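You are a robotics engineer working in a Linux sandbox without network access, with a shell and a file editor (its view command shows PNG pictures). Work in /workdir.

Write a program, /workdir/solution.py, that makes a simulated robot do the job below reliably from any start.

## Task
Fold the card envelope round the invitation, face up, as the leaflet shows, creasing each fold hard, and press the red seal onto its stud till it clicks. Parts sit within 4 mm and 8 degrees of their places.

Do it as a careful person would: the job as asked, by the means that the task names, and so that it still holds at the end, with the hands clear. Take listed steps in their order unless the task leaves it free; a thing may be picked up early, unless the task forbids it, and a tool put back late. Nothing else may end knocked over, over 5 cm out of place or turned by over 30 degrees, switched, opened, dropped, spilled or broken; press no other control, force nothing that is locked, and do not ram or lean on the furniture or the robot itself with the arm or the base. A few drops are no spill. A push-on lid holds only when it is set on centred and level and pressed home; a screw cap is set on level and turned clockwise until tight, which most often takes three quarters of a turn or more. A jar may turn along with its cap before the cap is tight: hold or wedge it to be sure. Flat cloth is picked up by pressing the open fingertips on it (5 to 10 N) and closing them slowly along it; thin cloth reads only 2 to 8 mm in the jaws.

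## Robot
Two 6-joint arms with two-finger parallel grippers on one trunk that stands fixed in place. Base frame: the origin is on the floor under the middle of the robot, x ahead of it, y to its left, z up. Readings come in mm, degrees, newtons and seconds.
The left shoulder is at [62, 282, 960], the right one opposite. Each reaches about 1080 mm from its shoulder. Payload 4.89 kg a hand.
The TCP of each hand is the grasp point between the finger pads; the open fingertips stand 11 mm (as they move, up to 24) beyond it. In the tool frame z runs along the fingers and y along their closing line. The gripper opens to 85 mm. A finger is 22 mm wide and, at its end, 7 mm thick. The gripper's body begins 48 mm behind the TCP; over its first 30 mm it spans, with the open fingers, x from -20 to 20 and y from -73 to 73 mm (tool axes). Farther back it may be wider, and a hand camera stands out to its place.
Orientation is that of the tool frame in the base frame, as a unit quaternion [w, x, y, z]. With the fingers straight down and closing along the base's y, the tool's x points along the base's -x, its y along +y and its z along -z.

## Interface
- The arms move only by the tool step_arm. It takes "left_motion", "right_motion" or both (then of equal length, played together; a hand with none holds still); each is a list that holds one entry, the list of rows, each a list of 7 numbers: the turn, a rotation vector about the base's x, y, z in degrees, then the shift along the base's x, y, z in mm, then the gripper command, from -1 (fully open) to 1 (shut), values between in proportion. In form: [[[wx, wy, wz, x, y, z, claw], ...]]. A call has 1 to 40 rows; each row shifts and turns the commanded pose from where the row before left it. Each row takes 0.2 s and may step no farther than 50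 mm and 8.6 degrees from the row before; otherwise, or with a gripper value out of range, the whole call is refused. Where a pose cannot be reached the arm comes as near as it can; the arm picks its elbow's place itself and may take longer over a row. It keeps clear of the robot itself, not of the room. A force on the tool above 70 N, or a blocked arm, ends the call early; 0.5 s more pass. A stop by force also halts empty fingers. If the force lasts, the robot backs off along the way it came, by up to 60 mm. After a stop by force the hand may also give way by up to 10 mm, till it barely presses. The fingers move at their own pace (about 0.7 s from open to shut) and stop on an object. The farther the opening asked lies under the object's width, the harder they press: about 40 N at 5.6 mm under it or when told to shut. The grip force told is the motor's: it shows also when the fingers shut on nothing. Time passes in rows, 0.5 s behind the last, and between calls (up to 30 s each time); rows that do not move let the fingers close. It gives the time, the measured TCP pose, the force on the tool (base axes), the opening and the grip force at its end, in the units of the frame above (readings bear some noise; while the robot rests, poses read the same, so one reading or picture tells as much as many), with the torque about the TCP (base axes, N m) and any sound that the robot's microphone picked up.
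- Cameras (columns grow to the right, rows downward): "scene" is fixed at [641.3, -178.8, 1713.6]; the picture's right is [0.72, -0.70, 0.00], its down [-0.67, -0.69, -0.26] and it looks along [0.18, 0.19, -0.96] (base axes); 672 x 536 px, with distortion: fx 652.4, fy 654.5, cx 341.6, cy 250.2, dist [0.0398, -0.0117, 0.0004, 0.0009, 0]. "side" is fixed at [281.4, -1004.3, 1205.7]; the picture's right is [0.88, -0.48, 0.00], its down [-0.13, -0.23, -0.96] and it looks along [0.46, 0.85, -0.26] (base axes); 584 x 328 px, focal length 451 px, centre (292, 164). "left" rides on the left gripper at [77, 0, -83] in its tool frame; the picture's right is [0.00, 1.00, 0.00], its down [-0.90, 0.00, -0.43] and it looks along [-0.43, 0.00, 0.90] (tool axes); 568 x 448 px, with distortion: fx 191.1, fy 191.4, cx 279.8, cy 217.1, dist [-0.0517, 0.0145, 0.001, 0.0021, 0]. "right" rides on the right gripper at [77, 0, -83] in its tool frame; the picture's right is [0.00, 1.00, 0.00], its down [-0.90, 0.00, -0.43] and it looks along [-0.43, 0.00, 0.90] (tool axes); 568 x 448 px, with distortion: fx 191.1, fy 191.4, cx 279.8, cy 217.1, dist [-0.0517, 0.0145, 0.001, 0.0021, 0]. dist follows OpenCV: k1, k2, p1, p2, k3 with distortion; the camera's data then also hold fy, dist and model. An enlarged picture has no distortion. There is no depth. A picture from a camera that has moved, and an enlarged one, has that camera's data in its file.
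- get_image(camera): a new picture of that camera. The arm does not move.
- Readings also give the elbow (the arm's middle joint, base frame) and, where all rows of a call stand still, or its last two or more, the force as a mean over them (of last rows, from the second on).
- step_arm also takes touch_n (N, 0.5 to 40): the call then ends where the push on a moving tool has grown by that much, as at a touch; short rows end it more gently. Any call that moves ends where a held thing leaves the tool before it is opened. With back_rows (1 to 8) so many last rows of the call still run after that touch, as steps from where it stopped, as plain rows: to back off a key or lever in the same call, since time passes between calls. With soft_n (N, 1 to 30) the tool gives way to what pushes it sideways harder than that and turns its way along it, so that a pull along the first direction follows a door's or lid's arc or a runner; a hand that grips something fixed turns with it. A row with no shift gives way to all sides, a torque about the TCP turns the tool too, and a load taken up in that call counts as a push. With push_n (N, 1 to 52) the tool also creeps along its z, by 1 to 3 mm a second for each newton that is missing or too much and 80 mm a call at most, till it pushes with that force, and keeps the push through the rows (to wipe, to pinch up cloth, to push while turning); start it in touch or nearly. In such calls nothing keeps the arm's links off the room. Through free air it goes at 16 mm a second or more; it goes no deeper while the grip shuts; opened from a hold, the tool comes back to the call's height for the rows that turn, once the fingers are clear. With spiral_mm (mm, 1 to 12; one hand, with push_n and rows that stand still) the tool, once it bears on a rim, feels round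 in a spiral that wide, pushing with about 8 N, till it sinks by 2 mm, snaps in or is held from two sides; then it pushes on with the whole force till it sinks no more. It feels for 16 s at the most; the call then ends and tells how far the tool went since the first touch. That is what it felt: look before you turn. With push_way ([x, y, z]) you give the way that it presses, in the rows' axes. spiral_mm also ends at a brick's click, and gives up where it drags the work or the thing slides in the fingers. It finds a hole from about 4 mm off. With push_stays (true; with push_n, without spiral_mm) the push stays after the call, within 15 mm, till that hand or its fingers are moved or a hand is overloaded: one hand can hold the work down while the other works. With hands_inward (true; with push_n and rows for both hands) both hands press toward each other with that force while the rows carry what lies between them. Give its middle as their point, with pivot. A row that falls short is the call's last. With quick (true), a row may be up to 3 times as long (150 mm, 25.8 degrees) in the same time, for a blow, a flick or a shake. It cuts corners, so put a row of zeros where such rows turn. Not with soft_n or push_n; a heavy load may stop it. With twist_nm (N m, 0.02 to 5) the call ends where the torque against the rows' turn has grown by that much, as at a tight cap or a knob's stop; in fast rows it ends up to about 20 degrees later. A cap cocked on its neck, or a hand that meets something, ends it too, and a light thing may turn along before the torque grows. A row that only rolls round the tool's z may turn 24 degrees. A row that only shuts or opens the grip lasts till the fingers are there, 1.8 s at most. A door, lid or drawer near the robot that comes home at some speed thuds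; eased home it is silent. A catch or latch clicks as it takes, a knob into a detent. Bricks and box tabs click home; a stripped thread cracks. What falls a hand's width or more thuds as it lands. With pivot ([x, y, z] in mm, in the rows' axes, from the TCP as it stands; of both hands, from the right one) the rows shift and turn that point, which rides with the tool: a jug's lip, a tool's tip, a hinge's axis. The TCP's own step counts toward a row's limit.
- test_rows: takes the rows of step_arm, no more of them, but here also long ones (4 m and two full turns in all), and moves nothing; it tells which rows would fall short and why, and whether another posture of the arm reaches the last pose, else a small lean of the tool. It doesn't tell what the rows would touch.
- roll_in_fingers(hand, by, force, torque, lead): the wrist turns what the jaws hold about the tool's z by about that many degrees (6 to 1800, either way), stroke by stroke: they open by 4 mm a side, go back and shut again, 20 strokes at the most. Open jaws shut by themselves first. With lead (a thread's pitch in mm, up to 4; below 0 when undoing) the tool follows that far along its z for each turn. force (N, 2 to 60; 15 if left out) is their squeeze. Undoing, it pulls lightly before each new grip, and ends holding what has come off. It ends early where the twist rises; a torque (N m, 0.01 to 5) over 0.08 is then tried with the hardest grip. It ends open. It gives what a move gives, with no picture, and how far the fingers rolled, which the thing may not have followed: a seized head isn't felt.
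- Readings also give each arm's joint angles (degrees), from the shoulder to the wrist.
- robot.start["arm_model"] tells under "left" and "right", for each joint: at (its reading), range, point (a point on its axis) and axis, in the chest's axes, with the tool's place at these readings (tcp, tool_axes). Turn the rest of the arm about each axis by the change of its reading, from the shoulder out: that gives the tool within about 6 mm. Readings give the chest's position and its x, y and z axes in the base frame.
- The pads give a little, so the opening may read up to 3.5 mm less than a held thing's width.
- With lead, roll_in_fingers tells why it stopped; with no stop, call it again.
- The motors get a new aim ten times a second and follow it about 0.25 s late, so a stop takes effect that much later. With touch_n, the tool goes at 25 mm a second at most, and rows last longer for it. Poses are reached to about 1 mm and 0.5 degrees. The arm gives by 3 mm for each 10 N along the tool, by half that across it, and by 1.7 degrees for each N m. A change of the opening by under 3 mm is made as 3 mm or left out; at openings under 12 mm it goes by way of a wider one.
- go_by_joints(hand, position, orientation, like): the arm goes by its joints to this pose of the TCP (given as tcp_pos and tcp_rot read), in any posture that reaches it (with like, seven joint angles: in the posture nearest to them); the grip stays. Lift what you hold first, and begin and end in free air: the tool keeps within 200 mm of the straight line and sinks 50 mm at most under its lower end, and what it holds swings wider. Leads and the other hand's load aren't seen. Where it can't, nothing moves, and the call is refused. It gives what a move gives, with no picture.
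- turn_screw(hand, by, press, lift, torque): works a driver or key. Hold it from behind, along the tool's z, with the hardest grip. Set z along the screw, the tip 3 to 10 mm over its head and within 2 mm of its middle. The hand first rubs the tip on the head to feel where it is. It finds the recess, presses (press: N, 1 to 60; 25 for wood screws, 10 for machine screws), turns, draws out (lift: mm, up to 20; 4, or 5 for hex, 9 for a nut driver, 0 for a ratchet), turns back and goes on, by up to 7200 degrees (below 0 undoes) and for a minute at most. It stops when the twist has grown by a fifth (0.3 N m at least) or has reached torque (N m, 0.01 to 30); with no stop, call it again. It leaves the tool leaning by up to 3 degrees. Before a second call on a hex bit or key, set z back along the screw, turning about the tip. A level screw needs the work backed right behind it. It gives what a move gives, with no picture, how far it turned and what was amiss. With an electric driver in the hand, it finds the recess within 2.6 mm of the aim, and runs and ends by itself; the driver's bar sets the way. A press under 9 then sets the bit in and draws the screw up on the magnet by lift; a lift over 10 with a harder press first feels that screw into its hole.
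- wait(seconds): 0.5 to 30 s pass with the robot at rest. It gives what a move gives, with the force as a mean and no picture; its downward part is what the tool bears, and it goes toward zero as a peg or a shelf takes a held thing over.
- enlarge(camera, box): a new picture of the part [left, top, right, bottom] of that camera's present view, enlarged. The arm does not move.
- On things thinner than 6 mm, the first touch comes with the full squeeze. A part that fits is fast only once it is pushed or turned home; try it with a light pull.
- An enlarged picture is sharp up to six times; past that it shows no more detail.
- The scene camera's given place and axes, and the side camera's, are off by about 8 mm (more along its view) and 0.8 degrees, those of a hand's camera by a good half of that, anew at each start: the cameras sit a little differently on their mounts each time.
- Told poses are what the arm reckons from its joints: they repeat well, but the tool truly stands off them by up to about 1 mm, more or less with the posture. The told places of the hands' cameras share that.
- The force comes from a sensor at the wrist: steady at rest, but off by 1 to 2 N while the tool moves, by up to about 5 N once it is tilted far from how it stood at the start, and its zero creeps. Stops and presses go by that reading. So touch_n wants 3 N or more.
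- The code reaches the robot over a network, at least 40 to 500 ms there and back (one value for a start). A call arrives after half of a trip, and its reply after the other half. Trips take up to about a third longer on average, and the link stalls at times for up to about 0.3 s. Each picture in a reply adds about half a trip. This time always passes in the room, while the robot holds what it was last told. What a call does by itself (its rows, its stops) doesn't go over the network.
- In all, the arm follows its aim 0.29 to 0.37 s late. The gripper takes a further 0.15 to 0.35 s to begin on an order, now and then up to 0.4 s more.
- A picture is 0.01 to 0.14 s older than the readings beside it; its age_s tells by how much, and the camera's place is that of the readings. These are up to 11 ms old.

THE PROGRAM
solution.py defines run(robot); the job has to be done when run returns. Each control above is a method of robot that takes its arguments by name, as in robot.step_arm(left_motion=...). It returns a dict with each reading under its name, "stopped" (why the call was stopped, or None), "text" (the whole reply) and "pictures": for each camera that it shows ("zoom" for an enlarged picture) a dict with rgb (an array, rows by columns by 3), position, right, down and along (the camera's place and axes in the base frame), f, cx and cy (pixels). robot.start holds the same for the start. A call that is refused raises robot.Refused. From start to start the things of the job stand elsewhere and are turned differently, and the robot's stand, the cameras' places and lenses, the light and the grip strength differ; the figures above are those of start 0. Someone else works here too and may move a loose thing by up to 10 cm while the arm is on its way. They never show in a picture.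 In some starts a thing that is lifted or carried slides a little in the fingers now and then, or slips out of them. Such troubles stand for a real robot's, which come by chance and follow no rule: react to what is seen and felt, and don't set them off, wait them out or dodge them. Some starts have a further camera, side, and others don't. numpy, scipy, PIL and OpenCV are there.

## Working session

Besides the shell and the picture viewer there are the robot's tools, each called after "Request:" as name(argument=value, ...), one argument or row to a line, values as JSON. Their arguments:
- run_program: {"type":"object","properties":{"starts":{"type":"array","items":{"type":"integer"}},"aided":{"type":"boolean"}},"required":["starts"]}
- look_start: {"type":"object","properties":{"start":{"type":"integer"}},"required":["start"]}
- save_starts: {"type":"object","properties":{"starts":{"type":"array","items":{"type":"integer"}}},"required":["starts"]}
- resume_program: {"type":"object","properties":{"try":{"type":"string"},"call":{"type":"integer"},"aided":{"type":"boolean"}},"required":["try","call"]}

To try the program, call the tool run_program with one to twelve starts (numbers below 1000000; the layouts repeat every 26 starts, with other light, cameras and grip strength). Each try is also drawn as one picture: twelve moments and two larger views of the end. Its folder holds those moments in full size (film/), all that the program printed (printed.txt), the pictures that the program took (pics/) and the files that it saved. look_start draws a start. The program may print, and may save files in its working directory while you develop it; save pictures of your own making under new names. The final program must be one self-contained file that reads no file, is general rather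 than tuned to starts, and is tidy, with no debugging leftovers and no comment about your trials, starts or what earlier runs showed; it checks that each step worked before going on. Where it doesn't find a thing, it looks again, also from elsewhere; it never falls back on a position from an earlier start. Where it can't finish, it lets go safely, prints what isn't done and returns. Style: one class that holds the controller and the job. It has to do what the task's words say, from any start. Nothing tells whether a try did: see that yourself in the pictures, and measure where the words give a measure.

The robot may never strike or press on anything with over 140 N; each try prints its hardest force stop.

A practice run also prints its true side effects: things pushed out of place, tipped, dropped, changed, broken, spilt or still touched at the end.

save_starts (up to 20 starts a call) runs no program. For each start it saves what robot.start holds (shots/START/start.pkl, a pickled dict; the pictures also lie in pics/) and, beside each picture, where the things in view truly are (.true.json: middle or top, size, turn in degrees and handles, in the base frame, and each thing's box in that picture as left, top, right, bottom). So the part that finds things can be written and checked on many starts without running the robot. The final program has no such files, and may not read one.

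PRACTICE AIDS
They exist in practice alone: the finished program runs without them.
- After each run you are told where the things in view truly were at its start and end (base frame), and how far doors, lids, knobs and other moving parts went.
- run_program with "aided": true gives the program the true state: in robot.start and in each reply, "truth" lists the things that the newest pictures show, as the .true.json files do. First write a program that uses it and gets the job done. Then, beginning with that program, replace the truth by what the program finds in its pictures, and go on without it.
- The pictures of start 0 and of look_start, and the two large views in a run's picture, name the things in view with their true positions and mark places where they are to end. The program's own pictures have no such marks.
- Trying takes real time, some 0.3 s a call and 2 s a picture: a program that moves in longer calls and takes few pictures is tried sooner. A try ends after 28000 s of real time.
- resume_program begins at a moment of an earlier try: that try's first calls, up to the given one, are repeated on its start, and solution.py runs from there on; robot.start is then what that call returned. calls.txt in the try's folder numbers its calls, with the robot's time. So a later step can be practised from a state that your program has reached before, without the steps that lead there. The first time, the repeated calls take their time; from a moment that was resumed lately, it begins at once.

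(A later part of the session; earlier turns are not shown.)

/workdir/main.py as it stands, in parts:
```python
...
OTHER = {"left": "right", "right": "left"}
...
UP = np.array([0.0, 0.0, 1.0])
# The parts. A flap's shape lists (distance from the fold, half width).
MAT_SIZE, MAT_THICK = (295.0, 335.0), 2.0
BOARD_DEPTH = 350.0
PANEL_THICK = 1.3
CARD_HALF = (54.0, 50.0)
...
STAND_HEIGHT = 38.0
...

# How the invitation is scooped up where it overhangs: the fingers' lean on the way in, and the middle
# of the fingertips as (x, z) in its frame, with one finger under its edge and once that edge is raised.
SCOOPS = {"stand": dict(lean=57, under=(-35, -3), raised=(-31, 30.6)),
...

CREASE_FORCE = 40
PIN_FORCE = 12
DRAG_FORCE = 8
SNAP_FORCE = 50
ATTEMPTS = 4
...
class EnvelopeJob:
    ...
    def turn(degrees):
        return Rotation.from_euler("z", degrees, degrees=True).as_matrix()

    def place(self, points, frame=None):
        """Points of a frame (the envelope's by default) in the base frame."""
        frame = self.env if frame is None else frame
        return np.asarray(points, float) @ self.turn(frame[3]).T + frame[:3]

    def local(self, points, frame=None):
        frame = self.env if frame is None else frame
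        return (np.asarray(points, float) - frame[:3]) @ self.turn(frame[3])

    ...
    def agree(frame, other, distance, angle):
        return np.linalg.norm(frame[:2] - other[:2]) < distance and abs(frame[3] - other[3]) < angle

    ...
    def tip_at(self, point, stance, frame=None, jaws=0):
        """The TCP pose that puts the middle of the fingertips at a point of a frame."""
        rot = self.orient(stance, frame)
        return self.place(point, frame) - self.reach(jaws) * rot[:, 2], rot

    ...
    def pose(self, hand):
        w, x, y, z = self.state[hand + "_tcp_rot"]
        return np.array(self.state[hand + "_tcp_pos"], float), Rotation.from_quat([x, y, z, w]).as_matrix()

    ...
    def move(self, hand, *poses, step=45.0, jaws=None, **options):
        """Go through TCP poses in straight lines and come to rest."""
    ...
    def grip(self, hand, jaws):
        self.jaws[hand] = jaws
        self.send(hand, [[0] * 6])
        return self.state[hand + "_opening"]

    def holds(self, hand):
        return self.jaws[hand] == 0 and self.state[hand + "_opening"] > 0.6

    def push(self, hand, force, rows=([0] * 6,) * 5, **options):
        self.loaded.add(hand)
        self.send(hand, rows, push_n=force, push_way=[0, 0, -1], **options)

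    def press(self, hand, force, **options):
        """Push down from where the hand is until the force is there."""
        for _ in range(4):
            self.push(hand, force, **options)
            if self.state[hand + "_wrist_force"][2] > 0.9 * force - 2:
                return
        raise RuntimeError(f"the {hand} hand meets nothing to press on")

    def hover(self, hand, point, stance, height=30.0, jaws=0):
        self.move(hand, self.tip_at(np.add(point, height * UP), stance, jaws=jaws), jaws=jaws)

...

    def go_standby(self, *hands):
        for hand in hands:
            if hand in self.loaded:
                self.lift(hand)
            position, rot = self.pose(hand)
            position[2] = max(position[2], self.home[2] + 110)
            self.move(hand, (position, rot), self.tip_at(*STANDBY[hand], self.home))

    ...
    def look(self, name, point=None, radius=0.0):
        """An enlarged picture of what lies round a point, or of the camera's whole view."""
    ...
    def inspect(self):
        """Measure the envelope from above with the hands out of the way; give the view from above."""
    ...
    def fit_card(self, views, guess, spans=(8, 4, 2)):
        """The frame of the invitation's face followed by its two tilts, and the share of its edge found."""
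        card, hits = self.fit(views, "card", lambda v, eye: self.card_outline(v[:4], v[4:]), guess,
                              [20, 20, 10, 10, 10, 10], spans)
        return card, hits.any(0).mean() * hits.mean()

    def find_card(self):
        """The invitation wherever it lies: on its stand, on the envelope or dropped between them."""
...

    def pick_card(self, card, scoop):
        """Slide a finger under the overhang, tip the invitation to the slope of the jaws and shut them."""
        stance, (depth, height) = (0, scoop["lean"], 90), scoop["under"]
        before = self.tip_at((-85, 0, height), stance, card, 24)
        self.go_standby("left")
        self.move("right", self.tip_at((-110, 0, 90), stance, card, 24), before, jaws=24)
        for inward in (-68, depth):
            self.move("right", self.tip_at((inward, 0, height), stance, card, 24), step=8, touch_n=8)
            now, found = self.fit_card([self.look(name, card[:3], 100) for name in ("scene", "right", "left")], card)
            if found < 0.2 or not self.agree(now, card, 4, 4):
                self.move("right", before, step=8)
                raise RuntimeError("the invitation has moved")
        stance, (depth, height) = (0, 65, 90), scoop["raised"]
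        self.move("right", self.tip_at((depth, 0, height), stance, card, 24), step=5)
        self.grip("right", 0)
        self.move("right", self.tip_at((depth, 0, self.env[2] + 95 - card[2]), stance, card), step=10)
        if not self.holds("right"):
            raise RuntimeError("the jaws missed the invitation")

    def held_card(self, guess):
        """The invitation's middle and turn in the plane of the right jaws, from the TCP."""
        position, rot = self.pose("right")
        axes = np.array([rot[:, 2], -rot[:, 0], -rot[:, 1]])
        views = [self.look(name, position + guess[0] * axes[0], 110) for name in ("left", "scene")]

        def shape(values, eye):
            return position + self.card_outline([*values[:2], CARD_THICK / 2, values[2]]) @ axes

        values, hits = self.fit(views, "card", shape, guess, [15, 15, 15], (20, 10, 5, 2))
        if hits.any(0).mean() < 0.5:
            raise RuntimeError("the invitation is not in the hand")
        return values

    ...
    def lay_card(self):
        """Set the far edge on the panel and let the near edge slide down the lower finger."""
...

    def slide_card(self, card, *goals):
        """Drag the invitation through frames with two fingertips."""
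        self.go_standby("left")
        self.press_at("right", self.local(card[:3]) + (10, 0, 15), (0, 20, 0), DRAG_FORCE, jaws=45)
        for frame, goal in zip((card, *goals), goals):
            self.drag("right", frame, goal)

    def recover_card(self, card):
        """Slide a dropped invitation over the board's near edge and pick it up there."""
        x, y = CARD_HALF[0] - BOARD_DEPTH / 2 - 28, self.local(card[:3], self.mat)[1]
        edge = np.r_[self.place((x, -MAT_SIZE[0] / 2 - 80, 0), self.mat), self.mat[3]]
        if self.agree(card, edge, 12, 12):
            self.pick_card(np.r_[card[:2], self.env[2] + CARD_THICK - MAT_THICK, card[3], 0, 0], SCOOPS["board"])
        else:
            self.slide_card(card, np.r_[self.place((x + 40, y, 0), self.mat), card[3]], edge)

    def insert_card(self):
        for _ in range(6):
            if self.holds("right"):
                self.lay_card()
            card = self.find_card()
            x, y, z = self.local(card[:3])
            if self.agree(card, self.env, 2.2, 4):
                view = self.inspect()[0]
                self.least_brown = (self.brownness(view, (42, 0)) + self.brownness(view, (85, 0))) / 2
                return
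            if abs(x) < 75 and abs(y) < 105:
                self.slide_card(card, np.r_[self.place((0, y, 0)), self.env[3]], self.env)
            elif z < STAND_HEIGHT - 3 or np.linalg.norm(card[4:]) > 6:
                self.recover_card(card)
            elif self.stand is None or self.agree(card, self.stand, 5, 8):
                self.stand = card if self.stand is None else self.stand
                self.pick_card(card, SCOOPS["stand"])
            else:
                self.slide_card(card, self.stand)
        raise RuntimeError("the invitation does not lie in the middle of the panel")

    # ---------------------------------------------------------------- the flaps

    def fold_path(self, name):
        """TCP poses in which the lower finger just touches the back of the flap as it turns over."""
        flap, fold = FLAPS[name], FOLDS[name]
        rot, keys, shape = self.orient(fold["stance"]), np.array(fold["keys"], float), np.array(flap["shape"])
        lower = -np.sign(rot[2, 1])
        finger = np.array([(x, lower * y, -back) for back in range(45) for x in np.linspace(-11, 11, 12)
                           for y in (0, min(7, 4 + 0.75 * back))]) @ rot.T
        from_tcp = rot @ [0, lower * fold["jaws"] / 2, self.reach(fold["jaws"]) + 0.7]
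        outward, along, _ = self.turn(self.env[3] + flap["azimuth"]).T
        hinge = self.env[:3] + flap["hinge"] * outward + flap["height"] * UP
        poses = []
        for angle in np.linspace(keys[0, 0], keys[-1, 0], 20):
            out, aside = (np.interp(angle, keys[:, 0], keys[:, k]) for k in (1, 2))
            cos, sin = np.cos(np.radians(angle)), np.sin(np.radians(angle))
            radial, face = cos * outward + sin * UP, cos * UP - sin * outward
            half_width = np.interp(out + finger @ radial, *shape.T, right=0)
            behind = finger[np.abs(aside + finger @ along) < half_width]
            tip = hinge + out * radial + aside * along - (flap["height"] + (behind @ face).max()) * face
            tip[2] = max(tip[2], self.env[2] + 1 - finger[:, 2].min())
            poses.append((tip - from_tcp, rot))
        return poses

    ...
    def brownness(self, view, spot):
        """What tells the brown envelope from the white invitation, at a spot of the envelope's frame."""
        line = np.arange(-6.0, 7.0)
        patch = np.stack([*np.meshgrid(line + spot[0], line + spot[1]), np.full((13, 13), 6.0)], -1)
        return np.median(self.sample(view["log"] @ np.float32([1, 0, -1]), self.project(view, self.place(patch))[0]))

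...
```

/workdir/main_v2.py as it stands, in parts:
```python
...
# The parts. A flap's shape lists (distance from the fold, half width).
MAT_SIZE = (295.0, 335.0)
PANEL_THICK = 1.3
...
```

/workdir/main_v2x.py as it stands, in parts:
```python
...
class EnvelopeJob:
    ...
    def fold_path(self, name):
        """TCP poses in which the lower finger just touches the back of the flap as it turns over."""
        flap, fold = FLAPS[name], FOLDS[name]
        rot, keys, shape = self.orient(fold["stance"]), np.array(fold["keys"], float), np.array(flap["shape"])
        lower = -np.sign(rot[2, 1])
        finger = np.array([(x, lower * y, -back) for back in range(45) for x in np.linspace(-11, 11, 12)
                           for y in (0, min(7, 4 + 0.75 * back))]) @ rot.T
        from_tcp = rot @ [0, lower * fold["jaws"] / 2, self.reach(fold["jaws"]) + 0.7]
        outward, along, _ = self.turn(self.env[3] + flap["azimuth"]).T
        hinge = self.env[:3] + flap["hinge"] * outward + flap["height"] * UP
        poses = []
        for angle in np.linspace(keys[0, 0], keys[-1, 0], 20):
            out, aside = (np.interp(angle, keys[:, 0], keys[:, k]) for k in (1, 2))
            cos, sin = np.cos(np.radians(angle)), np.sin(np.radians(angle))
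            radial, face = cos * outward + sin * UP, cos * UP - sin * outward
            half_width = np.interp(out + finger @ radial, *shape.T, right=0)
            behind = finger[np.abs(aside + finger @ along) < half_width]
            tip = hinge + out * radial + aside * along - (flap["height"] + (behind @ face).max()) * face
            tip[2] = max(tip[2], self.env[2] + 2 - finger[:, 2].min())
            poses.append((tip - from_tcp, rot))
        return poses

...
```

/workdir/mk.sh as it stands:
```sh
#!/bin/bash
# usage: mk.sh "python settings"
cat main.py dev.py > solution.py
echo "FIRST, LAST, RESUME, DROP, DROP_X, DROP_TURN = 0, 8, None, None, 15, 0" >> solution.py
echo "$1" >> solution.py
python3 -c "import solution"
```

View /workdir/view/a.png

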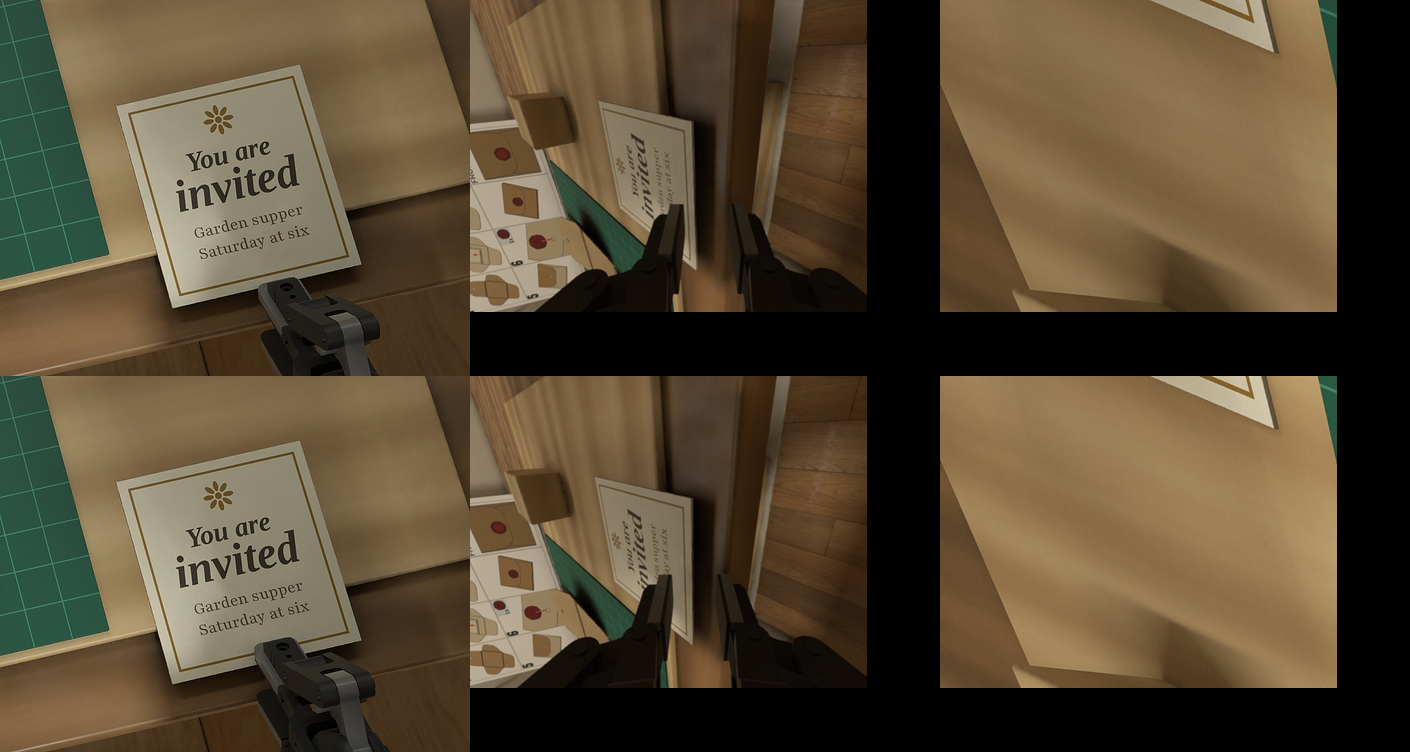

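```bash
cd /workdir && python3 - <<'E'
s=open('main.py').read()
def rep(a,b,n=1):
    global s
    assert s.count(a)==n,(s.count(a),a)
    s=s.replace(a,b)
def between(a,b,new):
    global s
    i=s.index(a); j=s.index(b,i)
    s=s[:i]+new+s[j:]
between("\n# How the invitation is scooped","CREASE_FORCE = 40","")
between("    def hover(self","    def go_standby",'''    def hover(self, hand, point, stance, height=30.0, jaws=0, frame=None):
        self.move(hand, self.tip_at(np.add(point, height * UP), stance, frame, jaws), jaws=jaws)

    def press_at(self, hand, point, stance, force, jaws=0, frame=None, **options):
        """Press the fingertips on a point of a frame."""
        self.hover(hand, point, stance, jaws=jaws, frame=frame)
        self.move(hand, self.tip_at(np.add(point, 7 * UP), stance, frame, jaws), step=12)
        self.press(hand, force, **options)

    def drag(self, hand, frame, goal):
        """Slide the pressing fingertips, and what they press on, from one frame to another."""
        position, twist = self.pose(hand)[0], goal[3] - frame[3]
        shift = (self.place(self.local(position, frame), goal) - position)[:2]
        count = int(max(np.linalg.norm(shift) / 2.5, abs(twist) / 1.5)) + 2
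        self.push(hand, DRAG_FORCE, [np.r_[0, 0, twist, shift, 0] / count] * count + [[0] * 6] * 2)

''')
between("    def pick_card(self, card","    def held_card",'''    def take_card(self, card, depth, height):
        """Raise the invitation's near edge on the lower finger to the slope of the jaws, and shut them."""
        stance = (0, 65, 90)
        self.move("right", self.tip_at((depth, 0, height), stance, card, 24), step=5)
        self.grip("right", 0)
        self.move("right", self.tip_at((depth, 0, self.env[2] + 95 - card[2]), stance, card), step=10)
        if not self.holds("right"):
            raise RuntimeError("the jaws missed the invitation")

    def pick_card(self, card):
        """Take the invitation where it overhangs its stand."""
        stance = (0, 57, 90)
        before = self.tip_at((-85, 0, -3), stance, card, 24)
        self.move("right", self.tip_at((-110, 0, 90), stance, card, 24), before, jaws=24)
        for inward in (-68, -35):
            self.move("right", self.tip_at((inward, 0, -3), stance, card, 24), step=8, touch_n=8)
            now, found = self.fit_card([self.look(name, card[:3], 100) for name in ("scene", "right", "left")], card)
            if found < 0.2 or not self.agree(now, card, 4, 4):
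                self.move("right", before, step=8)
                raise RuntimeError("the invitation has moved")
        self.take_card(card, -31, 30.6)

''')
between("    def slide_card(self","    # ---------------------------------------------------------------- the flaps",'''    def slide_card(self, card, *goals):
        """Drag the invitation through frames while the other hand pins the panel's free margin."""
        spot = self.local(card[:3]) + 8 * UP
        hand, side = ("right", 1) if spot[1] < 0 else ("left", -1)
        stance = (0, 20, 0) if spot[1] < -105 else (side * 75, 45, -side * 105)
        self.press_at(OTHER[hand], (0, side * 53.5, PANEL_THICK), (-side * 85, 22, side * 5), PIN_FORCE,
                      push_stays=True)
        self.press_at(hand, spot + self.turn(stance[0]) @ [10, 0, 0], stance, DRAG_FORCE, jaws=45)
        for frame, goal in zip((card, *goals), goals):
            self.drag(hand, frame, goal)
        self.go_standby(hand, OTHER[hand])

    def recover_card(self, card):
        """Bring a dropped invitation a step nearer to the board's near edge, or scoop it up there."""
        x, y = CARD_HALF[0] - BOARD_DEPTH / 2 - 16, self.local(card[:3], self.mat)[1]
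        edge = np.r_[self.place((x, -MAT_SIZE[0] / 2 - 80, 0), self.mat), self.mat[3]]
        if np.linalg.norm(card[4:]) > 12:
            sweep = [self.tip_at((far, 0, z), (0, 20, 0), np.r_[card[:3], self.mat[3]])
                     for far, z in ((90, 60), (90, -6), (-60, -6))]
            self.move("right", *sweep, step=12, jaws=0)
        elif not self.agree(card, edge, 10, 15):
            self.slide_card(card, np.r_[self.place((x + 30, y, 0), self.mat), card[3]], edge)
        else:
            self.press_at("right", (-50, 0, 3), (0, 45, 90), DRAG_FORCE, jaws=24, frame=card)
            self.drag("right", card, np.r_[self.place((12, 0, 0), card), card[3]])
            self.take_card(card, -36, 41)

    def insert_card(self):
        for _ in range(6):
            if self.holds("right"):
                self.lay_card()
            card = self.find_card()
            x, y, z = self.local(card[:3])
            if self.agree(card, self.env, 2.2, 4):
                view = self.inspect()[0]
                self.least_brown = (self.brownness(view, (42, 0)) + self.brownness(view, (85, 0))) / 2
                return
            self.go_standby("left")
            if abs(x) < 75 and abs(y) < 105:
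                self.slide_card(card, np.r_[self.place((0, y, 0)), self.env[3]], self.env)
            elif z < STAND_HEIGHT - 3 or np.linalg.norm(card[4:]) > 6:
                self.recover_card(card)
            elif self.stand is None or self.agree(card, self.stand, 5, 8):
                self.stand = card if self.stand is None else self.stand
                self.pick_card(card)
            else:
                self.slide_card(card, self.stand)
        raise RuntimeError("the invitation does not lie in the middle of the panel")

''')
rep("MAT_SIZE, MAT_THICK = (295.0, 335.0), 2.0","MAT_SIZE = (295.0, 335.0)")
rep("self.env[2] + 1 - finger","self.env[2] + 2 - finger")
open('main.py','w').write(s)
E
./mk.sh "DROP=[-235,-200,-165,-135,-95,-45]"
```

```text
(no output)
```

Request:
run_program(
  starts=[1,8,3,16,24],
  aided=true,
)

```text
start 1: the program ran to its end; ended at 283 s after 161 calls; force stops 0; side effects: none; picture: runs/031_start1/film.png
truly, at the start (base frame, mm): card envelope middle [814.0, 42.0, 751.0], turned -90.0 degrees; thick invitation middle [815.0, -203.0, 789.0], turned -90.0 degrees; red seal middle [769.0, 350.0, 753.0], turned -51.0 degrees; card envelope left flap middle [814.0, 124.0, 759.0], turned to 19.9 degrees (shut 180.0, open 0.0); card envelope long flap middle [708.0, 42.0, 761.0], turned to 13.6 degrees (shut 180.0, open 0.0)
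truly, at the end (base frame, mm): card envelope middle [815.0, 42.0, 751.0], turned -90.0 degrees; thick invitation middle [669.0, -184.0, 749.0], turned -91.0 degrees; red seal middle [769.0, 350.0, 753.0], turned -51.0 degrees; card envelope left flap middle [815.0, 124.0, 760.0], turned to 20.7 degrees (shut 180.0, open 0.0); card envelope long flap middle [709.0, 42.0, 761.0], turned to 13.6 degrees (shut 180.0, open 0.0); envelope board middle [796.0, 42.0, 764.0], turned -90.0 degrees; card envelope right flap middle [814.0, -40.0, 759.0], turned to 19.9 degrees (shut 180.0, open 0.0); card envelope top flap middle [915.0, 42.0, 761.0], turned to 14.6 degrees (shut 180.0, open 0.0); yellow t-shirt middle [979.0, -474.0, 772.0], its own corners (two of the hem, then the upper outer ends) [[974.0, -394.0, 741.0], [983.0, -466.0, 741.0], [881.0, -523.0, 741.0], [1056.0, -419.0, 741.0]], the middle of its top edge [957.0, -557.0, 745.0], 20% lying open; envelope leaflet middle [1120.0, -9.0, 873.0], turned -94.0 degrees
truly, parts that move: card envelope left flap turns from 180 (shut) to 0 (open) degrees: 19.9 at the start, 14.8 to 20.7 on the way, 20.7 at the end; card envelope long flap turns from 180 (shut) to 0 (open) degrees: 13.6 at the start, 13.6 to 13.6 on the way, 13.6 at the end; card envelope top flap turns from 180 (shut) to 0 (open) degrees: 14.6 at the start, 14.6 to 14.6 on the way, 14.6 at the end; card envelope right flap turns from 180 (shut) to 0 (open) degrees: 19.9 at the start, 19.9 to 19.9 on the way, 19.9 at the end
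lay the invitation in: the invitation is not in the hand
lay the invitation in: the jaws missed the invitation
lay the invitation in: the jaws missed the invitation
lay the invitation in: the jaws missed the invitation
Not done: lay the invitation in, fold the left flap, fold the right flap, fold the long flap, fold the top flap, press the seal on, check the sealed envelope

start 8: the program ran to its end; ended at 295 s after 178 calls; force stops 0; side effects: none; picture: runs/031_start8/film.png
truly, at the start (base frame, mm): card envelope middle [817.0, 74.0, 751.0], turned -90.0 degrees; thick invitation middle [821.0, -171.0, 789.0], turned -90.0 degrees; red seal middle [775.0, 328.0, 753.0], turned -19.0 degrees; card envelope left flap middle [816.0, 156.0, 759.0], turned to 19.9 degrees (shut 180.0, open 0.0); card envelope long flap middle [712.0, 73.0, 761.0], turned to 13.6 degrees (shut 180.0, open 0.0)
truly, at the end (base frame, mm): card envelope middle [819.0, 74.0, 751.0], turned -89.0 degrees; thick invitation middle [676.0, -154.0, 749.0], turned -89.0 degrees; red seal middle [775.0, 328.0, 753.0], turned -19.0 degrees; card envelope left flap middle [818.0, 157.0, 755.0], turned to 9.2 degrees (shut 180.0, open 0.0); card envelope long flap middle [714.0, 73.0, 761.0], turned to 13.5 degrees (shut 180.0, open 0.0); envelope board middle [799.0, 73.0, 764.0], turned -90.0 degrees; card envelope right flap middle [820.0, -9.0, 759.0], turned to 19.9 degrees (shut 180.0, open 0.0); card envelope top flap middle [920.0, 74.0, 761.0], turned to 14.6 degrees (shut 180.0, open 0.0); yellow t-shirt middle [979.0, -473.0, 772.0], its own corners (two of the hem, then the upper outer ends) [[975.0, -394.0, 741.0], [983.0, -466.0, 741.0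], [881.0, -522.0, 741.0], [1056.0, -418.0, 741.0]], the middle of its top edge [957.0, -557.0, 745.0], 20% lying open; envelope leaflet middle [1115.0, 81.0, 873.0], turned -84.0 degrees
truly, parts that move: card envelope left flap turns from 180 (shut) to 0 (open) degrees: 19.9 at the start, 3.2 to 19.9 on the way, 9.2 at the end; card envelope long flap turns from 180 (shut) to 0 (open) degrees: 13.6 at the start, 13.5 to 13.6 on the way, 13.5 at the end; card envelope top flap turns from 180 (shut) to 0 (open) degrees: 14.6 at the start, 14.6 to 14.6 on the way, 14.6 at the end; card envelope right flap turns from 180 (shut) to 0 (open) degrees: 19.9 at the start, 19.9 to 19.9 on the way, 19.9 at the end
lay the invitation in: the invitation is not in the hand
lay the invitation in: the jaws missed the invitation
lay the invitation in: the jaws missed the invitation
lay the invitation in: the jaws missed the invitation
Not done: lay the invitation in, fold the left flap, fold the right flap, fold the long flap, fold the top flap, press the seal on, check the sealed envelope

start 3: the program ran to its end; ended at 408 s after 204 calls; force stops 0; side effects: none; picture: runs/031_start3/film.png
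truly, at the start (base frame, mm): card envelope middle [855.0, 80.0, 751.0], turned -91.0 degrees; thick invitation middle [851.0, -165.0, 789.0], turned -91.0 degrees; red seal middle [858.0, 385.0, 753.0], turned 107.0 degrees; card envelope long flap middle [750.0, 82.0, 761.0], turned to 13.6 degrees (shut 180.0, open 0.0); card envelope right flap middle [853.0, -3.0, 759.0], turned to 19.9 degrees (shut 180.0, open 0.0); card envelope left flap middle [857.0, 162.0, 759.0], turned to 19.9 degrees (shut 180.0, open 0.0); envelope board middle [837.0, 80.0, 764.0], turned -91.0 degrees
truly, at the end (base frame, mm): card envelope middle [858.0, 80.0, 751.0], turned -92.0 degrees; thick invitation middle [702.0, -142.0, 749.0], turned -91.0 degrees; red seal middle [859.0, 385.0, 753.0], turned 107.0 degrees; card envelope left flap middle [860.0, 163.0, 755.0], turned to 9.0 degrees (shut 180.0, open 0.0); card envelope long flap middle [752.0, 83.0, 761.0], turned to 13.3 degrees (shut 180.0, open 0.0); envelope board middle [837.0, 80.0, 764.0], turned -91.0 degrees; card envelope top flap middle [958.0, 77.0, 761.0], turned to 14.5 degrees (shut 180.0, open 0.0); card envelope right flap middle [855.0, -3.0, 754.0], turned to 6.2 degrees (shut 180.0, open 0.0); yellow t-shirt middle [1029.0, -424.0, 772.0], its own corners (two of the hem, then the upper outer ends) [[1024.0, -344.0, 741.0], [1033.0, -416.0, 741.0], [931.0, -473.0, 741.0], [1106.0, -369.0, 741.0]], the middle of its top edge [1007.0, -507.0, 745.0], 20% lying open
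truly, parts that move: card envelope long flap turns from 180 (shut) to 0 (open) degrees: 13.6 at the start, 13.3 to 13.6 on the way, 13.3 at the end; card envelope right flap turns from 180 (shut) to 0 (open) degrees: 19.9 at the start, -0 to 19.9 on the way, 6.2 at the end; card envelope left flap turns from 180 (shut) to 0 (open) degrees: 19.9 at the start, 3 to 20.8 on the way, 9 at the end; card envelope top flap turns from 180 (shut) to 0 (open) degrees: 14.6 at the start, 14.5 to 14.6 on the way, 14.5 at the end
lay the invitation in: the invitation is not in the hand
lay the invitation in: the jaws missed the invitation
lay the invitation in: the jaws missed the invitation
lay the invitation in: the jaws missed the invitation
Not done: lay the invitation in, fold the left flap, fold the right flap, fold the long flap, fold the top flap, press the seal on, check the sealed envelope

start 16: the program ran to its end; ended at 860 s after 561 calls; force stops 0; side effects: none; picture: runs/031_start16/film.png
truly, at the start (base frame, mm): card envelope middle [858.0, 66.0, 751.0], turned -92.0 degrees; thick invitation middle [851.0, -179.0, 789.0], turned -92.0 degrees; red seal middle [863.0, 348.0, 753.0], turned -104.0 degrees; card envelope long flap middle [752.0, 70.0, 761.0], turned to 13.6 degrees (shut 180.0, open 0.0); card envelope right flap middle [855.0, -17.0, 759.0], turned to 19.9 degrees (shut 180.0, open 0.0); envelope board middle [840.0, 66.0, 764.0], turned -92.0 degrees
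truly, at the end (base frame, mm): card envelope middle [858.0, 66.0, 751.0], turned -92.0 degrees; thick invitation middle [859.0, 65.0, 752.0], turned -93.0 degrees; red seal middle [863.0, 66.0, 764.0], turned -103.0 degrees; card envelope left flap middle [859.0, 101.0, 754.0], turned to 179.7 degrees (shut 180.0, open 0.0); card envelope long flap middle [838.0, 67.0, 756.0], turned to 180.1 degrees (shut 180.0, open 0.0); card envelope top flap middle [883.0, 65.0, 758.0], turned to 179.7 degrees (shut 180.0, open 0.0); envelope board middle [841.0, 67.0, 764.0], turned -92.0 degrees; card envelope right flap middle [856.0, 32.0, 754.0], turned to 179.7 degrees (shut 180.0, open 0.0); yellow t-shirt middle [1029.0, -474.0, 772.0], its own corners (two of the hem, then the upper outer ends) [[1024.0, -394.0, 741.0], [1033.0, -466.0, 741.0], [931.0, -523.0, 741.0], [1106.0, -419.0, 741.0]], the middle of its top edge [1007.0, -557.0, 745.0], 20% lying open; envelope leaflet middle [1149.0, -40.0, 873.0], turned -89.0 degrees
truly, parts that move: card envelope long flap turns from 180 (shut) to 0 (open) degrees: 13.6 at the start, 13.4 to 180.1 on the way, 180.1 at the end; card envelope right flap turns from 180 (shut) to 0 (open) degrees: 19.9 at the start, -0.2 to 180.1 on the way, 179.7 at the end; card envelope left flap turns from 180 (shut) to 0 (open) degrees: 19.9 at the start, 5.2 to 180.1 on the way, 179.7 at the end; card envelope top flap turns from 180 (shut) to 0 (open) degrees: 14.6 at the start, 0.1 to 180.1 on the way, 179.7 at the end
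lay the invitation in: the invitation is not in the hand
lay the invitation in: the invitation does not lie in the middle of the panel
The envelope is folded and sealed.

start 24: the program ran to its end; ended at 739 s after 436 calls; force stops 0; side effects: none; picture: runs/031_start24/film.png
truly, at the start (base frame, mm): card envelope middle [815.0, 80.0, 751.0], turned -86.0 degrees; thick invitation middle [834.0, -165.0, 789.0], turned -86.0 degrees; red seal middle [759.0, 351.0, 753.0], turned 37.0 degrees; card envelope left flap middle [809.0, 162.0, 759.0], turned to 19.9 degrees (shut 180.0, open 0.0); card envelope long flap middle [709.0, 72.0, 761.0], turned to 13.6 degrees (shut 180.0, open 0.0); envelope board middle [797.0, 78.0, 764.0], turned -86.0 degrees
truly, at the end (base frame, mm): card envelope middle [816.0, 80.0, 751.0], turned -86.0 degrees; thick invitation middle [817.0, 77.0, 752.0], turned -87.0 degrees; red seal middle [821.0, 80.0, 764.0], turned 37.0 degrees; card envelope left flap middle [814.0, 114.0, 754.0], turned to 179.7 degrees (shut 180.0, open 0.0); card envelope long flap middle [796.0, 78.0, 756.0], turned to 180.1 degrees (shut 180.0, open 0.0); card envelope top flap middle [841.0, 81.0, 758.0], turned to 179.7 degrees (shut 180.0, open 0.0); envelope board middle [797.0, 79.0, 764.0], turned -86.0 degrees; card envelope right flap middle [818.0, 45.0, 754.0], turned to 179.7 degrees (shut 180.0, open 0.0); yellow t-shirt middle [979.0, -474.0, 772.0], its own corners (two of the hem, then the upper outer ends) [[974.0, -394.0, 741.0], [983.0, -466.0, 741.0], [881.0, -523.0, 741.0], [1056.0, -419.0, 741.0]], the middle of its top edge [957.0, -557.0, 745.0], 20% lying open
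truly, parts that move: card envelope left flap turns from 180 (shut) to 0 (open) degrees: 19.9 at the start, 2.6 to 180.1 on the way, 179.7 at the end; card envelope long flap turns from 180 (shut) to 0 (open) degrees: 13.6 at the start, 13.5 to 180.1 on the way, 180.1 at the end; card envelope top flap turns from 180 (shut) to 0 (open) degrees: 14.6 at the start, 14.6 to 180.1 on the way, 179.7 at the end; card envelope right flap turns from 180 (shut) to 0 (open) degrees: 19.9 at the start, 0 to 180.1 on the way, 179.7 at the end
lay the invitation in: the invitation is not in the hand
lay the invitation in: the invitation does not lie in the middle of the panel
The envelope is folded and sealed.
```

```bash
cd /workdir && for s in 1; do echo "== $s"; grep -E "DROPPED|lies|card offset|push|grip|!!!!|>>|FORCE|touch" runs/031_start$s/log.txt | sed -n 7,32p | cut -c1-150; done; for s in 16 24; do echo == $s;  grep -E "card offset" runs/031_start$s/log.txt | cut -c1-150; done; grep -E "right push|===|!!!!" runs/031_start16/log.txt | sed -n 3,24p | cut -c1-120
```

```text
== 1
[53] lies [  20.3 -194.4   23.3] 0.22924120203417606 tilt 30 le20 lo14 ri20 to15
[56] !!!! the invitation is not in the hand
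[69] card offset [  19.7 -193.9   23.1    0.1  -29.8   -0.2] true [  20.3 -194.4   23.3] 0.0 tilt 30 le20 lo14 ri20 to15
[82] card offset [ -86.3 -201.8   -1.2   -0.6   -0.     0.2] true [ -85.7 -201.8   -1.7] -1.0 tilt 0 le20 lo14 ri20 to15
[86] left push 12 tcp [-0.4 62.3 23.5] F [-2.8  0.  11.9]
[89] right push 8 tcp [ -83.3 -201.6   22.2] F [-1.4 -0.8 11.2]
[90] right push 8 tcp [-121.2 -201.2   22.6] F [3.2 0.1 8.2]
[91] right push 8 tcp [-151.8 -225.9   22.6] F [2.3 0.8 8.9]
[106] card offset [-156.3 -225.7   -1.1   -0.3   -0.1   -0.1] true [-155.8 -226.    -1.7] 0.0 tilt 0 le21 lo14 ri20 to15
[110] right push 8 tcp [-223.7 -225.6   17.1] F [-4.3 -1.5  8.2]
[111] right push 8 tcp [-211.7 -225.1   17.6] F [-5.8 -1.3  9. ]
[114] right grip 0 0.0 27.8
[115] !!!! the jaws missed the invitation
[128] card offset [-152.3 -225.8   -1.2   -0.4   -0.1   -0.1] true [-151.8 -226.    -1.7] 0.0 tilt 0 le21 lo14 ri20 to15
[132] right push 8 tcp [-219.5 -224.9   17.2] F [-3.5 -2.2  7.2]
[133] right push 8 tcp [-208.  -224.4   17.6] F [-5.1 -1.1  8.6]
[136] right grip 0 0.0 27.5
[137] !!!! the jaws missed the invitation
[150] card offset [-148.6 -226.1   -1.3   -0.6   -0.1   -0.1] true [-147.8 -227.    -1.7] -1.0 tilt 0 le21 lo14 ri20 to15
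[154] right push 8 tcp [-215.6 -225.6   17.5] F [-3.5 -1.4  7.3]
[155] right push 8 tcp [-204.5 -225.2   18.1] F [-5.  -1.1  8.8]
[158] right grip 0 0.0 27.0
[159] !!!! the jaws missed the invitation
== 16
[34] card offset [   2.  -245.5   38.9   -0.    -0.3   -0.2] true [   2.1 -245.2   38.8] 0.0 tilt 0 le20 lo14 ri20 to15
[69] card offset [ 13.9 -94.1   3.8  -4.8   1.9  -0. ] true [ 14.1 -93.9   2.8] -5.0 tilt 2 le20 lo13 ri0 to14
[93] card offset [11.5 -6.8  3.2 -1.3  0.2 -0.3] true [12.2 -7.2  2.8] -1.0 tilt 0 le13 lo13 ri6 to4
[116] card offset [ 7.4 -3.8  2.9 -1.   0.1 -0.1] true [ 7.2 -3.5  1.8] -1.0 tilt 0 le18 lo13 ri6 to5
[139] card offset [ 5.1 -2.5  3.1 -0.8  0.1 -0.2] true [ 5.1 -2.5  1.8] -1.0 tilt 0 le13 lo13 ri6 to5
[162] card offset [ 3.2 -2.3  3.1 -0.7  0.1 -0.1] true [ 3.6 -2.5  1.8] -1.0 tilt 0 le13 lo13 ri6 to5
[185] card offset [ 2.5 -2.4  3.  -0.6  0.1 -0.1] true [ 2.8 -2.2  1.8] 0.0 tilt 0 le12 lo13 ri6 to5
[210] card offset [ 2.3 -2.3  2.9 -0.5  0.1 -0.1] true [ 2.8 -2.6  1.8] 0.0 tilt 0 le13 lo13 ri6 to5
[233] card offset [ 2.2 -1.9  2.9 -0.5  0.1 -0.1] true [ 2.  -1.7  1.8] 0.0 tilt 0 le12 lo13 ri6 to5
[256] card offset [ 1.9 -1.8  3.  -0.5  0.1 -0.1] true [ 1.9 -1.7  1.8] 0.0 tilt 0 le11 lo13 ri6 to5
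[279] card offset [ 1.7 -1.8  3.  -0.5  0.1 -0.1] true [ 1.7 -1.9  1.8] 0.0 tilt 0 le14 lo13 ri6 to5
[302] card offset [ 1.6 -1.6  3.  -0.4  0.1 -0.1] true [ 1.4 -1.8  1.8] 0.0 tilt 0 le11 lo13 ri6 to5
[325] card offset [ 1.4 -1.6  3.  -0.4  0.1 -0.1] true [ 1.4 -1.7  1.8] 0.0 tilt 0 le12 lo13 ri6 to5
== 24
[34] card offset [   1.8 -245.4   38.9   -0.1   -0.3   -0.2] true [   2.3 -246.3   38.5] 0.0 tilt 0 le20 lo14 ri20 to15
[68] card offset [  9.4 -44.7   6.9   0.6  -4.1  -0.1] true [ 10.4 -45.3   5.5] 1.0 tilt 4 le20 lo14 ri11 to15
[92] card offset [ 3.9 -5.2  3.1  0.2  0.  -0.1] true [ 4.3 -5.9  1.5] 0.0 tilt 0 le18 lo14 ri6 to15
[116] card offset [ 2.4 -3.1  3.3  0.2  0.  -0.1] true [ 3.6 -3.9  1.5] 0.0 tilt 0 le15 lo14 ri6 to15
[140] card offset [ 1.8 -2.2  3.2  0.2  0.  -0.1] true [ 3.  -2.9  1.5] 0.0 tilt 0 le15 lo14 ri6 to15
[164] card offset [ 1.5 -1.9  2.9  0.2  0.  -0.1] true [ 2.  -2.8  1.5] 0.0 tilt 0 le13 lo14 ri6 to15
[188] card offset [ 1.3 -1.9  3.   0.3  0.  -0.1] true [ 2.1 -2.8  1.5] 0.0 tilt 0 le10 lo14 ri6 to15
[214] card offset [ 1.3 -1.7  2.9  0.3  0.  -0.1] true [ 2.4 -2.8  1.5] 0.0 tilt 0 le9 lo14 ri6 to15
[56] !!!! the invitation is not in the hand
[58] ===== lay the invitation in t=102
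[76] right push 8 tcp [ 13.1 -98.   25.5] F [-1.6  0.7  8. ]
[77] right push 8 tcp [  1.6 -98.2  25.2] F [2.1 1.2 7.5]
[79] right push 8 tcp [ 1.6 -5.5 25.4] F [-1.5 -5.1  8.8]
[100] right push 8 tcp [ 10.9 -10.9  25.5] F [-2.6  2.1  5.9]
[101] right push 8 tcp [  1.6 -10.9  25.6] F [2.3 1.3 7.3]
[102] right push 8 tcp [ 0.8 -6.  25.4] F [-0.8 -3.5  6.8]
[123] right push 8 tcp [ 6.2 -8.1 25.7] F [-1.8  0.6  7.6]
[124] right push 8 tcp [ 0.5 -8.  25.7] F [1.5 0.7 6.4]
[125] right push 8 tcp [ 0.  -5.6 25.6] F [-1.  -2.7  6.8]
[146] right push 8 tcp [ 4.4 -7.2 25.8] F [-1.2  1.4  8.4]
[147] right push 8 tcp [ 0.4 -7.3 25.7] F [2.8 1.2 7.8]
[148] right push 8 tcp [-0.2 -6.2 25.5] F [-0.3 -3.   7.8]
[169] right push 8 tcp [ 2.1 -6.3 25.5] F [-2.1  1.1  8.4]
[170] right push 8 tcp [ 0.6 -6.7 25.4] F [2.  2.2 7.8]
[171] right push 8 tcp [ 0.3 -6.4 25.4] F [ 0.2 -1.7  7.8]
[192] right push 8 tcp [ 1.3 -6.8 25.5] F [-1.8  0.5  8.4]
[193] right push 8 tcp [ 0.9 -6.7 25.6] F [1.3 0.6 7.5]
[194] right push 8 tcp [ 0.6 -6.4 25.6] F [ 0.8 -2.1  8. ]
[198] !!!! the invitation does not lie in the middle of the panel
[200] ===== lay the invitation in t=324
```

```bash
cd /workdir && python3 - <<'E'
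s=open('main.py').read()
def rep(a,b,n=1):
    global s
    assert s.count(a)==n,(s.count(a),a)
    s=s.replace(a,b)
rep('''        count = int(max(np.linalg.norm(shift) / 2.5''','''        shift *= 1 + DRAG_LAG / max(np.linalg.norm(shift), 1)
        count = int(max(np.linalg.norm(shift) / 2.5''')
rep("DRAG_FORCE = 8\n","DRAG_FORCE, DRAG_LAG = 8, 1.8\n")
rep("self.slide_card(card, np.r_[self.place((0, y, 0)), self.env[3]], self.env)","self.slide_card(card, self.env)")
rep('''            self.drag("right", card, np.r_[self.place((12, 0, 0), card), card[3]])
            self.take_card(card, -36, 41)''','''            self.drag("right", card, np.r_[self.place((9, 0, 0), card), card[3]])
            self.loaded.discard("right")
            self.take_card(card, -22, 41)''')
open('main.py','w').write(s)
E
./mk.sh "DROP=[-235,-200,-165,-135,-95,-45]"
```

```text
(no output)
```

Request:
run_program(
  starts=[1,8,3,16],
  aided=true,
)

```text
start 1: the program ran to its end; ended at 612 s after 371 calls; force stops 0; side effects: none; picture: runs/032_start1/film.png
truly, at the start (base frame, mm): card envelope middle [814.0, 42.0, 751.0], turned -90.0 degrees; thick invitation middle [815.0, -203.0, 789.0], turned -90.0 degrees; red seal middle [769.0, 350.0, 753.0], turned -51.0 degrees; card envelope left flap middle [814.0, 124.0, 759.0], turned to 19.9 degrees (shut 180.0, open 0.0); card envelope long flap middle [708.0, 42.0, 761.0], turned to 13.6 degrees (shut 180.0, open 0.0)
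truly, at the end (base frame, mm): card envelope middle [814.0, 42.0, 751.0], turned -90.0 degrees; thick invitation middle [814.0, 42.0, 752.0], turned -91.0 degrees; red seal middle [819.0, 42.0, 764.0], turned -51.0 degrees; card envelope left flap middle [814.0, 77.0, 754.0], turned to 179.7 degrees (shut 180.0, open 0.0); card envelope long flap middle [794.0, 42.0, 756.0], turned to 180.1 degrees (shut 180.0, open 0.0); card envelope top flap middle [839.0, 42.0, 758.0], turned to 179.7 degrees (shut 180.0, open 0.0); envelope board middle [796.0, 42.0, 764.0], turned -90.0 degrees; card envelope right flap middle [813.0, 8.0, 754.0], turned to 179.7 degrees (shut 180.0, open 0.0); yellow t-shirt middle [979.0, -474.0, 772.0], its own corners (two of the hem, then the upper outer ends) [[974.0, -394.0, 741.0], [983.0, -466.0, 741.0], [881.0, -523.0, 741.0], [1056.0, -419.0, 741.0]], the middle of its top edge [957.0, -557.0, 745.0], 20% lying open; envelope leaflet middle [1120.0, -9.0, 873.0], turned -94.0 degrees
truly, parts that move: card envelope left flap turns from 180 (shut) to 0 (open) degrees: 19.9 at the start, 15.5 to 180.1 on the way, 179.7 at the end; card envelope long flap turns from 180 (shut) to 0 (open) degrees: 13.6 at the start, 13.6 to 180.1 on the way, 180.1 at the end; card envelope top flap turns from 180 (shut) to 0 (open) degrees: 14.6 at the start, 14.6 to 180.1 on the way, 179.7 at the end; card envelope right flap turns from 180 (shut) to 0 (open) degrees: 19.9 at the start, 19.9 to 180.1 on the way, 179.7 at the end
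lay the invitation in: the invitation is not in the hand
The envelope is folded and sealed.

start 8: the program ran to its end; ended at 580 s after 381 calls; force stops 0; side effects: none; picture: runs/032_start8/film.png
truly, at the start (base frame, mm): card envelope middle [817.0, 74.0, 751.0], turned -90.0 degrees; thick invitation middle [821.0, -171.0, 789.0], turned -90.0 degrees; red seal middle [775.0, 328.0, 753.0], turned -19.0 degrees; card envelope left flap middle [816.0, 156.0, 759.0], turned to 19.9 degrees (shut 180.0, open 0.0); card envelope long flap middle [712.0, 73.0, 761.0], turned to 13.6 degrees (shut 180.0, open 0.0)
truly, at the end (base frame, mm): card envelope middle [817.0, 74.0, 751.0], turned -90.0 degrees; thick invitation middle [817.0, 75.0, 752.0], turned -91.0 degrees; red seal middle [822.0, 74.0, 764.0], turned -13.0 degrees; card envelope left flap middle [817.0, 109.0, 754.0], turned to 179.7 degrees (shut 180.0, open 0.0); card envelope long flap middle [797.0, 75.0, 756.0], turned to 180.1 degrees (shut 180.0, open 0.0); card envelope top flap middle [842.0, 74.0, 758.0], turned to 179.7 degrees (shut 180.0, open 0.0); envelope board middle [800.0, 74.0, 764.0], turned -90.0 degrees; card envelope right flap middle [817.0, 40.0, 754.0], turned to 179.7 degrees (shut 180.0, open 0.0); yellow t-shirt middle [979.0, -473.0, 772.0], its own corners (two of the hem, then the upper outer ends) [[975.0, -394.0, 741.0], [983.0, -466.0, 741.0], [881.0, -522.0, 741.0], [1056.0, -418.0, 741.0]], the middle of its top edge [957.0, -557.0, 745.0], 20% lying open; envelope leaflet middle [1115.0, 81.0, 873.0], turned -84.0 degrees
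truly, parts that move: card envelope left flap turns from 180 (shut) to 0 (open) degrees: 19.9 at the start, 6.8 to 180.1 on the way, 179.7 at the end; card envelope long flap turns from 180 (shut) to 0 (open) degrees: 13.6 at the start, 13.6 to 180.1 on the way, 180.1 at the end; card envelope top flap turns from 180 (shut) to 0 (open) degrees: 14.6 at the start, 14.6 to 180.1 on the way, 179.7 at the end; card envelope right flap turns from 180 (shut) to 0 (open) degrees: 19.9 at the start, 19.9 to 180.1 on the way, 179.7 at the end
lay the invitation in: the invitation is not in the hand
press the seal on: the left hand was stopped: stopped in row 9 (left hand): the held thing left the tool; the commanded pose is now the measured one
The envelope is folded and sealed.

start 3: the program ran to its end; ended at 720 s after 389 calls; force stops 0; side effects: none; picture: runs/032_start3/film.png
truly, at the start (base frame, mm): card envelope middle [855.0, 80.0, 751.0], turned -91.0 degrees; thick invitation middle [851.0, -165.0, 789.0], turned -91.0 degrees; red seal middle [858.0, 385.0, 753.0], turned 107.0 degrees; card envelope long flap middle [750.0, 82.0, 761.0], turned to 13.6 degrees (shut 180.0, open 0.0); card envelope right flap middle [853.0, -3.0, 759.0], turned to 19.9 degrees (shut 180.0, open 0.0); card envelope left flap middle [857.0, 162.0, 759.0], turned to 19.9 degrees (shut 180.0, open 0.0); envelope board middle [837.0, 80.0, 764.0], turned -91.0 degrees
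truly, at the end (base frame, mm): card envelope middle [854.0, 80.0, 751.0], turned -92.0 degrees; thick invitation middle [856.0, 80.0, 752.0], turned -92.0 degrees; red seal middle [859.0, 80.0, 764.0], turned 107.0 degrees; card envelope left flap middle [855.0, 115.0, 754.0], turned to 179.7 degrees (shut 180.0, open 0.0); card envelope long flap middle [834.0, 81.0, 756.0], turned to 180.1 degrees (shut 180.0, open 0.0); card envelope top flap middle [879.0, 79.0, 758.0], turned to 179.7 degrees (shut 180.0, open 0.0); envelope board middle [837.0, 80.0, 764.0], turned -91.0 degrees; card envelope right flap middle [853.0, 46.0, 754.0], turned to 179.7 degrees (shut 180.0, open 0.0); yellow t-shirt middle [1029.0, -424.0, 772.0], its own corners (two of the hem, then the upper outer ends) [[1024.0, -344.0, 741.0], [1033.0, -416.0, 741.0], [931.0, -473.0, 741.0], [1106.0, -369.0, 741.0]], the middle of its top edge [1007.0, -507.0, 745.0], 20% lying open
truly, parts that move: card envelope long flap turns from 180 (shut) to 0 (open) degrees: 13.6 at the start, 13.2 to 180.1 on the way, 180.1 at the end; card envelope right flap turns from 180 (shut) to 0 (open) degrees: 19.9 at the start, -0.5 to 180.1 on the way, 179.7 at the end; card envelope left flap turns from 180 (shut) to 0 (open) degrees: 19.9 at the start, 5.7 to 180.1 on the way, 179.7 at the end; card envelope top flap turns from 180 (shut) to 0 (open) degrees: 14.6 at the start, 14.5 to 180.1 on the way, 179.7 at the end
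lay the invitation in: the invitation is not in the hand
The envelope is folded and sealed.

start 16: the program ran to its end; ended at 634 s after 408 calls; force stops 0; side effects: none; picture: runs/032_start16/film.png
truly, at the start (base frame, mm): card envelope middle [858.0, 66.0, 751.0], turned -92.0 degrees; thick invitation middle [851.0, -179.0, 789.0], turned -92.0 degrees; red seal middle [863.0, 348.0, 753.0], turned -104.0 degrees; card envelope long flap middle [752.0, 70.0, 761.0], turned to 13.6 degrees (shut 180.0, open 0.0); card envelope right flap middle [855.0, -17.0, 759.0], turned to 19.9 degrees (shut 180.0, open 0.0); envelope board middle [840.0, 66.0, 764.0], turned -92.0 degrees
truly, at the end (base frame, mm): card envelope middle [857.0, 66.0, 751.0], turned -92.0 degrees; thick invitation middle [858.0, 67.0, 752.0], turned -93.0 degrees; red seal middle [862.0, 66.0, 764.0], turned -103.0 degrees; card envelope left flap middle [858.0, 101.0, 754.0], turned to 179.7 degrees (shut 180.0, open 0.0); card envelope long flap middle [837.0, 67.0, 756.0], turned to 180.1 degrees (shut 180.0, open 0.0); card envelope top flap middle [882.0, 65.0, 758.0], turned to 179.7 degrees (shut 180.0, open 0.0); envelope board middle [840.0, 67.0, 764.0], turned -92.0 degrees; card envelope right flap middle [856.0, 32.0, 754.0], turned to 179.7 degrees (shut 180.0, open 0.0); yellow t-shirt middle [1029.0, -474.0, 772.0], its own corners (two of the hem, then the upper outer ends) [[1024.0, -394.0, 741.0], [1033.0, -466.0, 741.0], [931.0, -523.0, 741.0], [1106.0, -419.0, 741.0]], the middle of its top edge [1007.0, -557.0, 745.0], 20% lying open; envelope leaflet middle [1149.0, -40.0, 873.0], turned -89.0 degrees
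truly, parts that move: card envelope long flap turns from 180 (shut) to 0 (open) degrees: 13.6 at the start, 13.4 to 180.1 on the way, 180.1 at the end; card envelope right flap turns from 180 (shut) to 0 (open) degrees: 19.9 at the start, -0.2 to 180.1 on the way, 179.7 at the end; card envelope left flap turns from 180 (shut) to 0 (open) degrees: 19.9 at the start, 8.4 to 180.1 on the way, 179.7 at the end; card envelope top flap turns from 180 (shut) to 0 (open) degrees: 14.6 at the start, 0 to 180.1 on the way, 179.7 at the end
lay the invitation in: the invitation is not in the hand
press the seal on: the left hand was stopped: stopped in row 11 (left hand): the held thing left the tool; the commanded pose is now the measured one
The envelope is folded and sealed.
```

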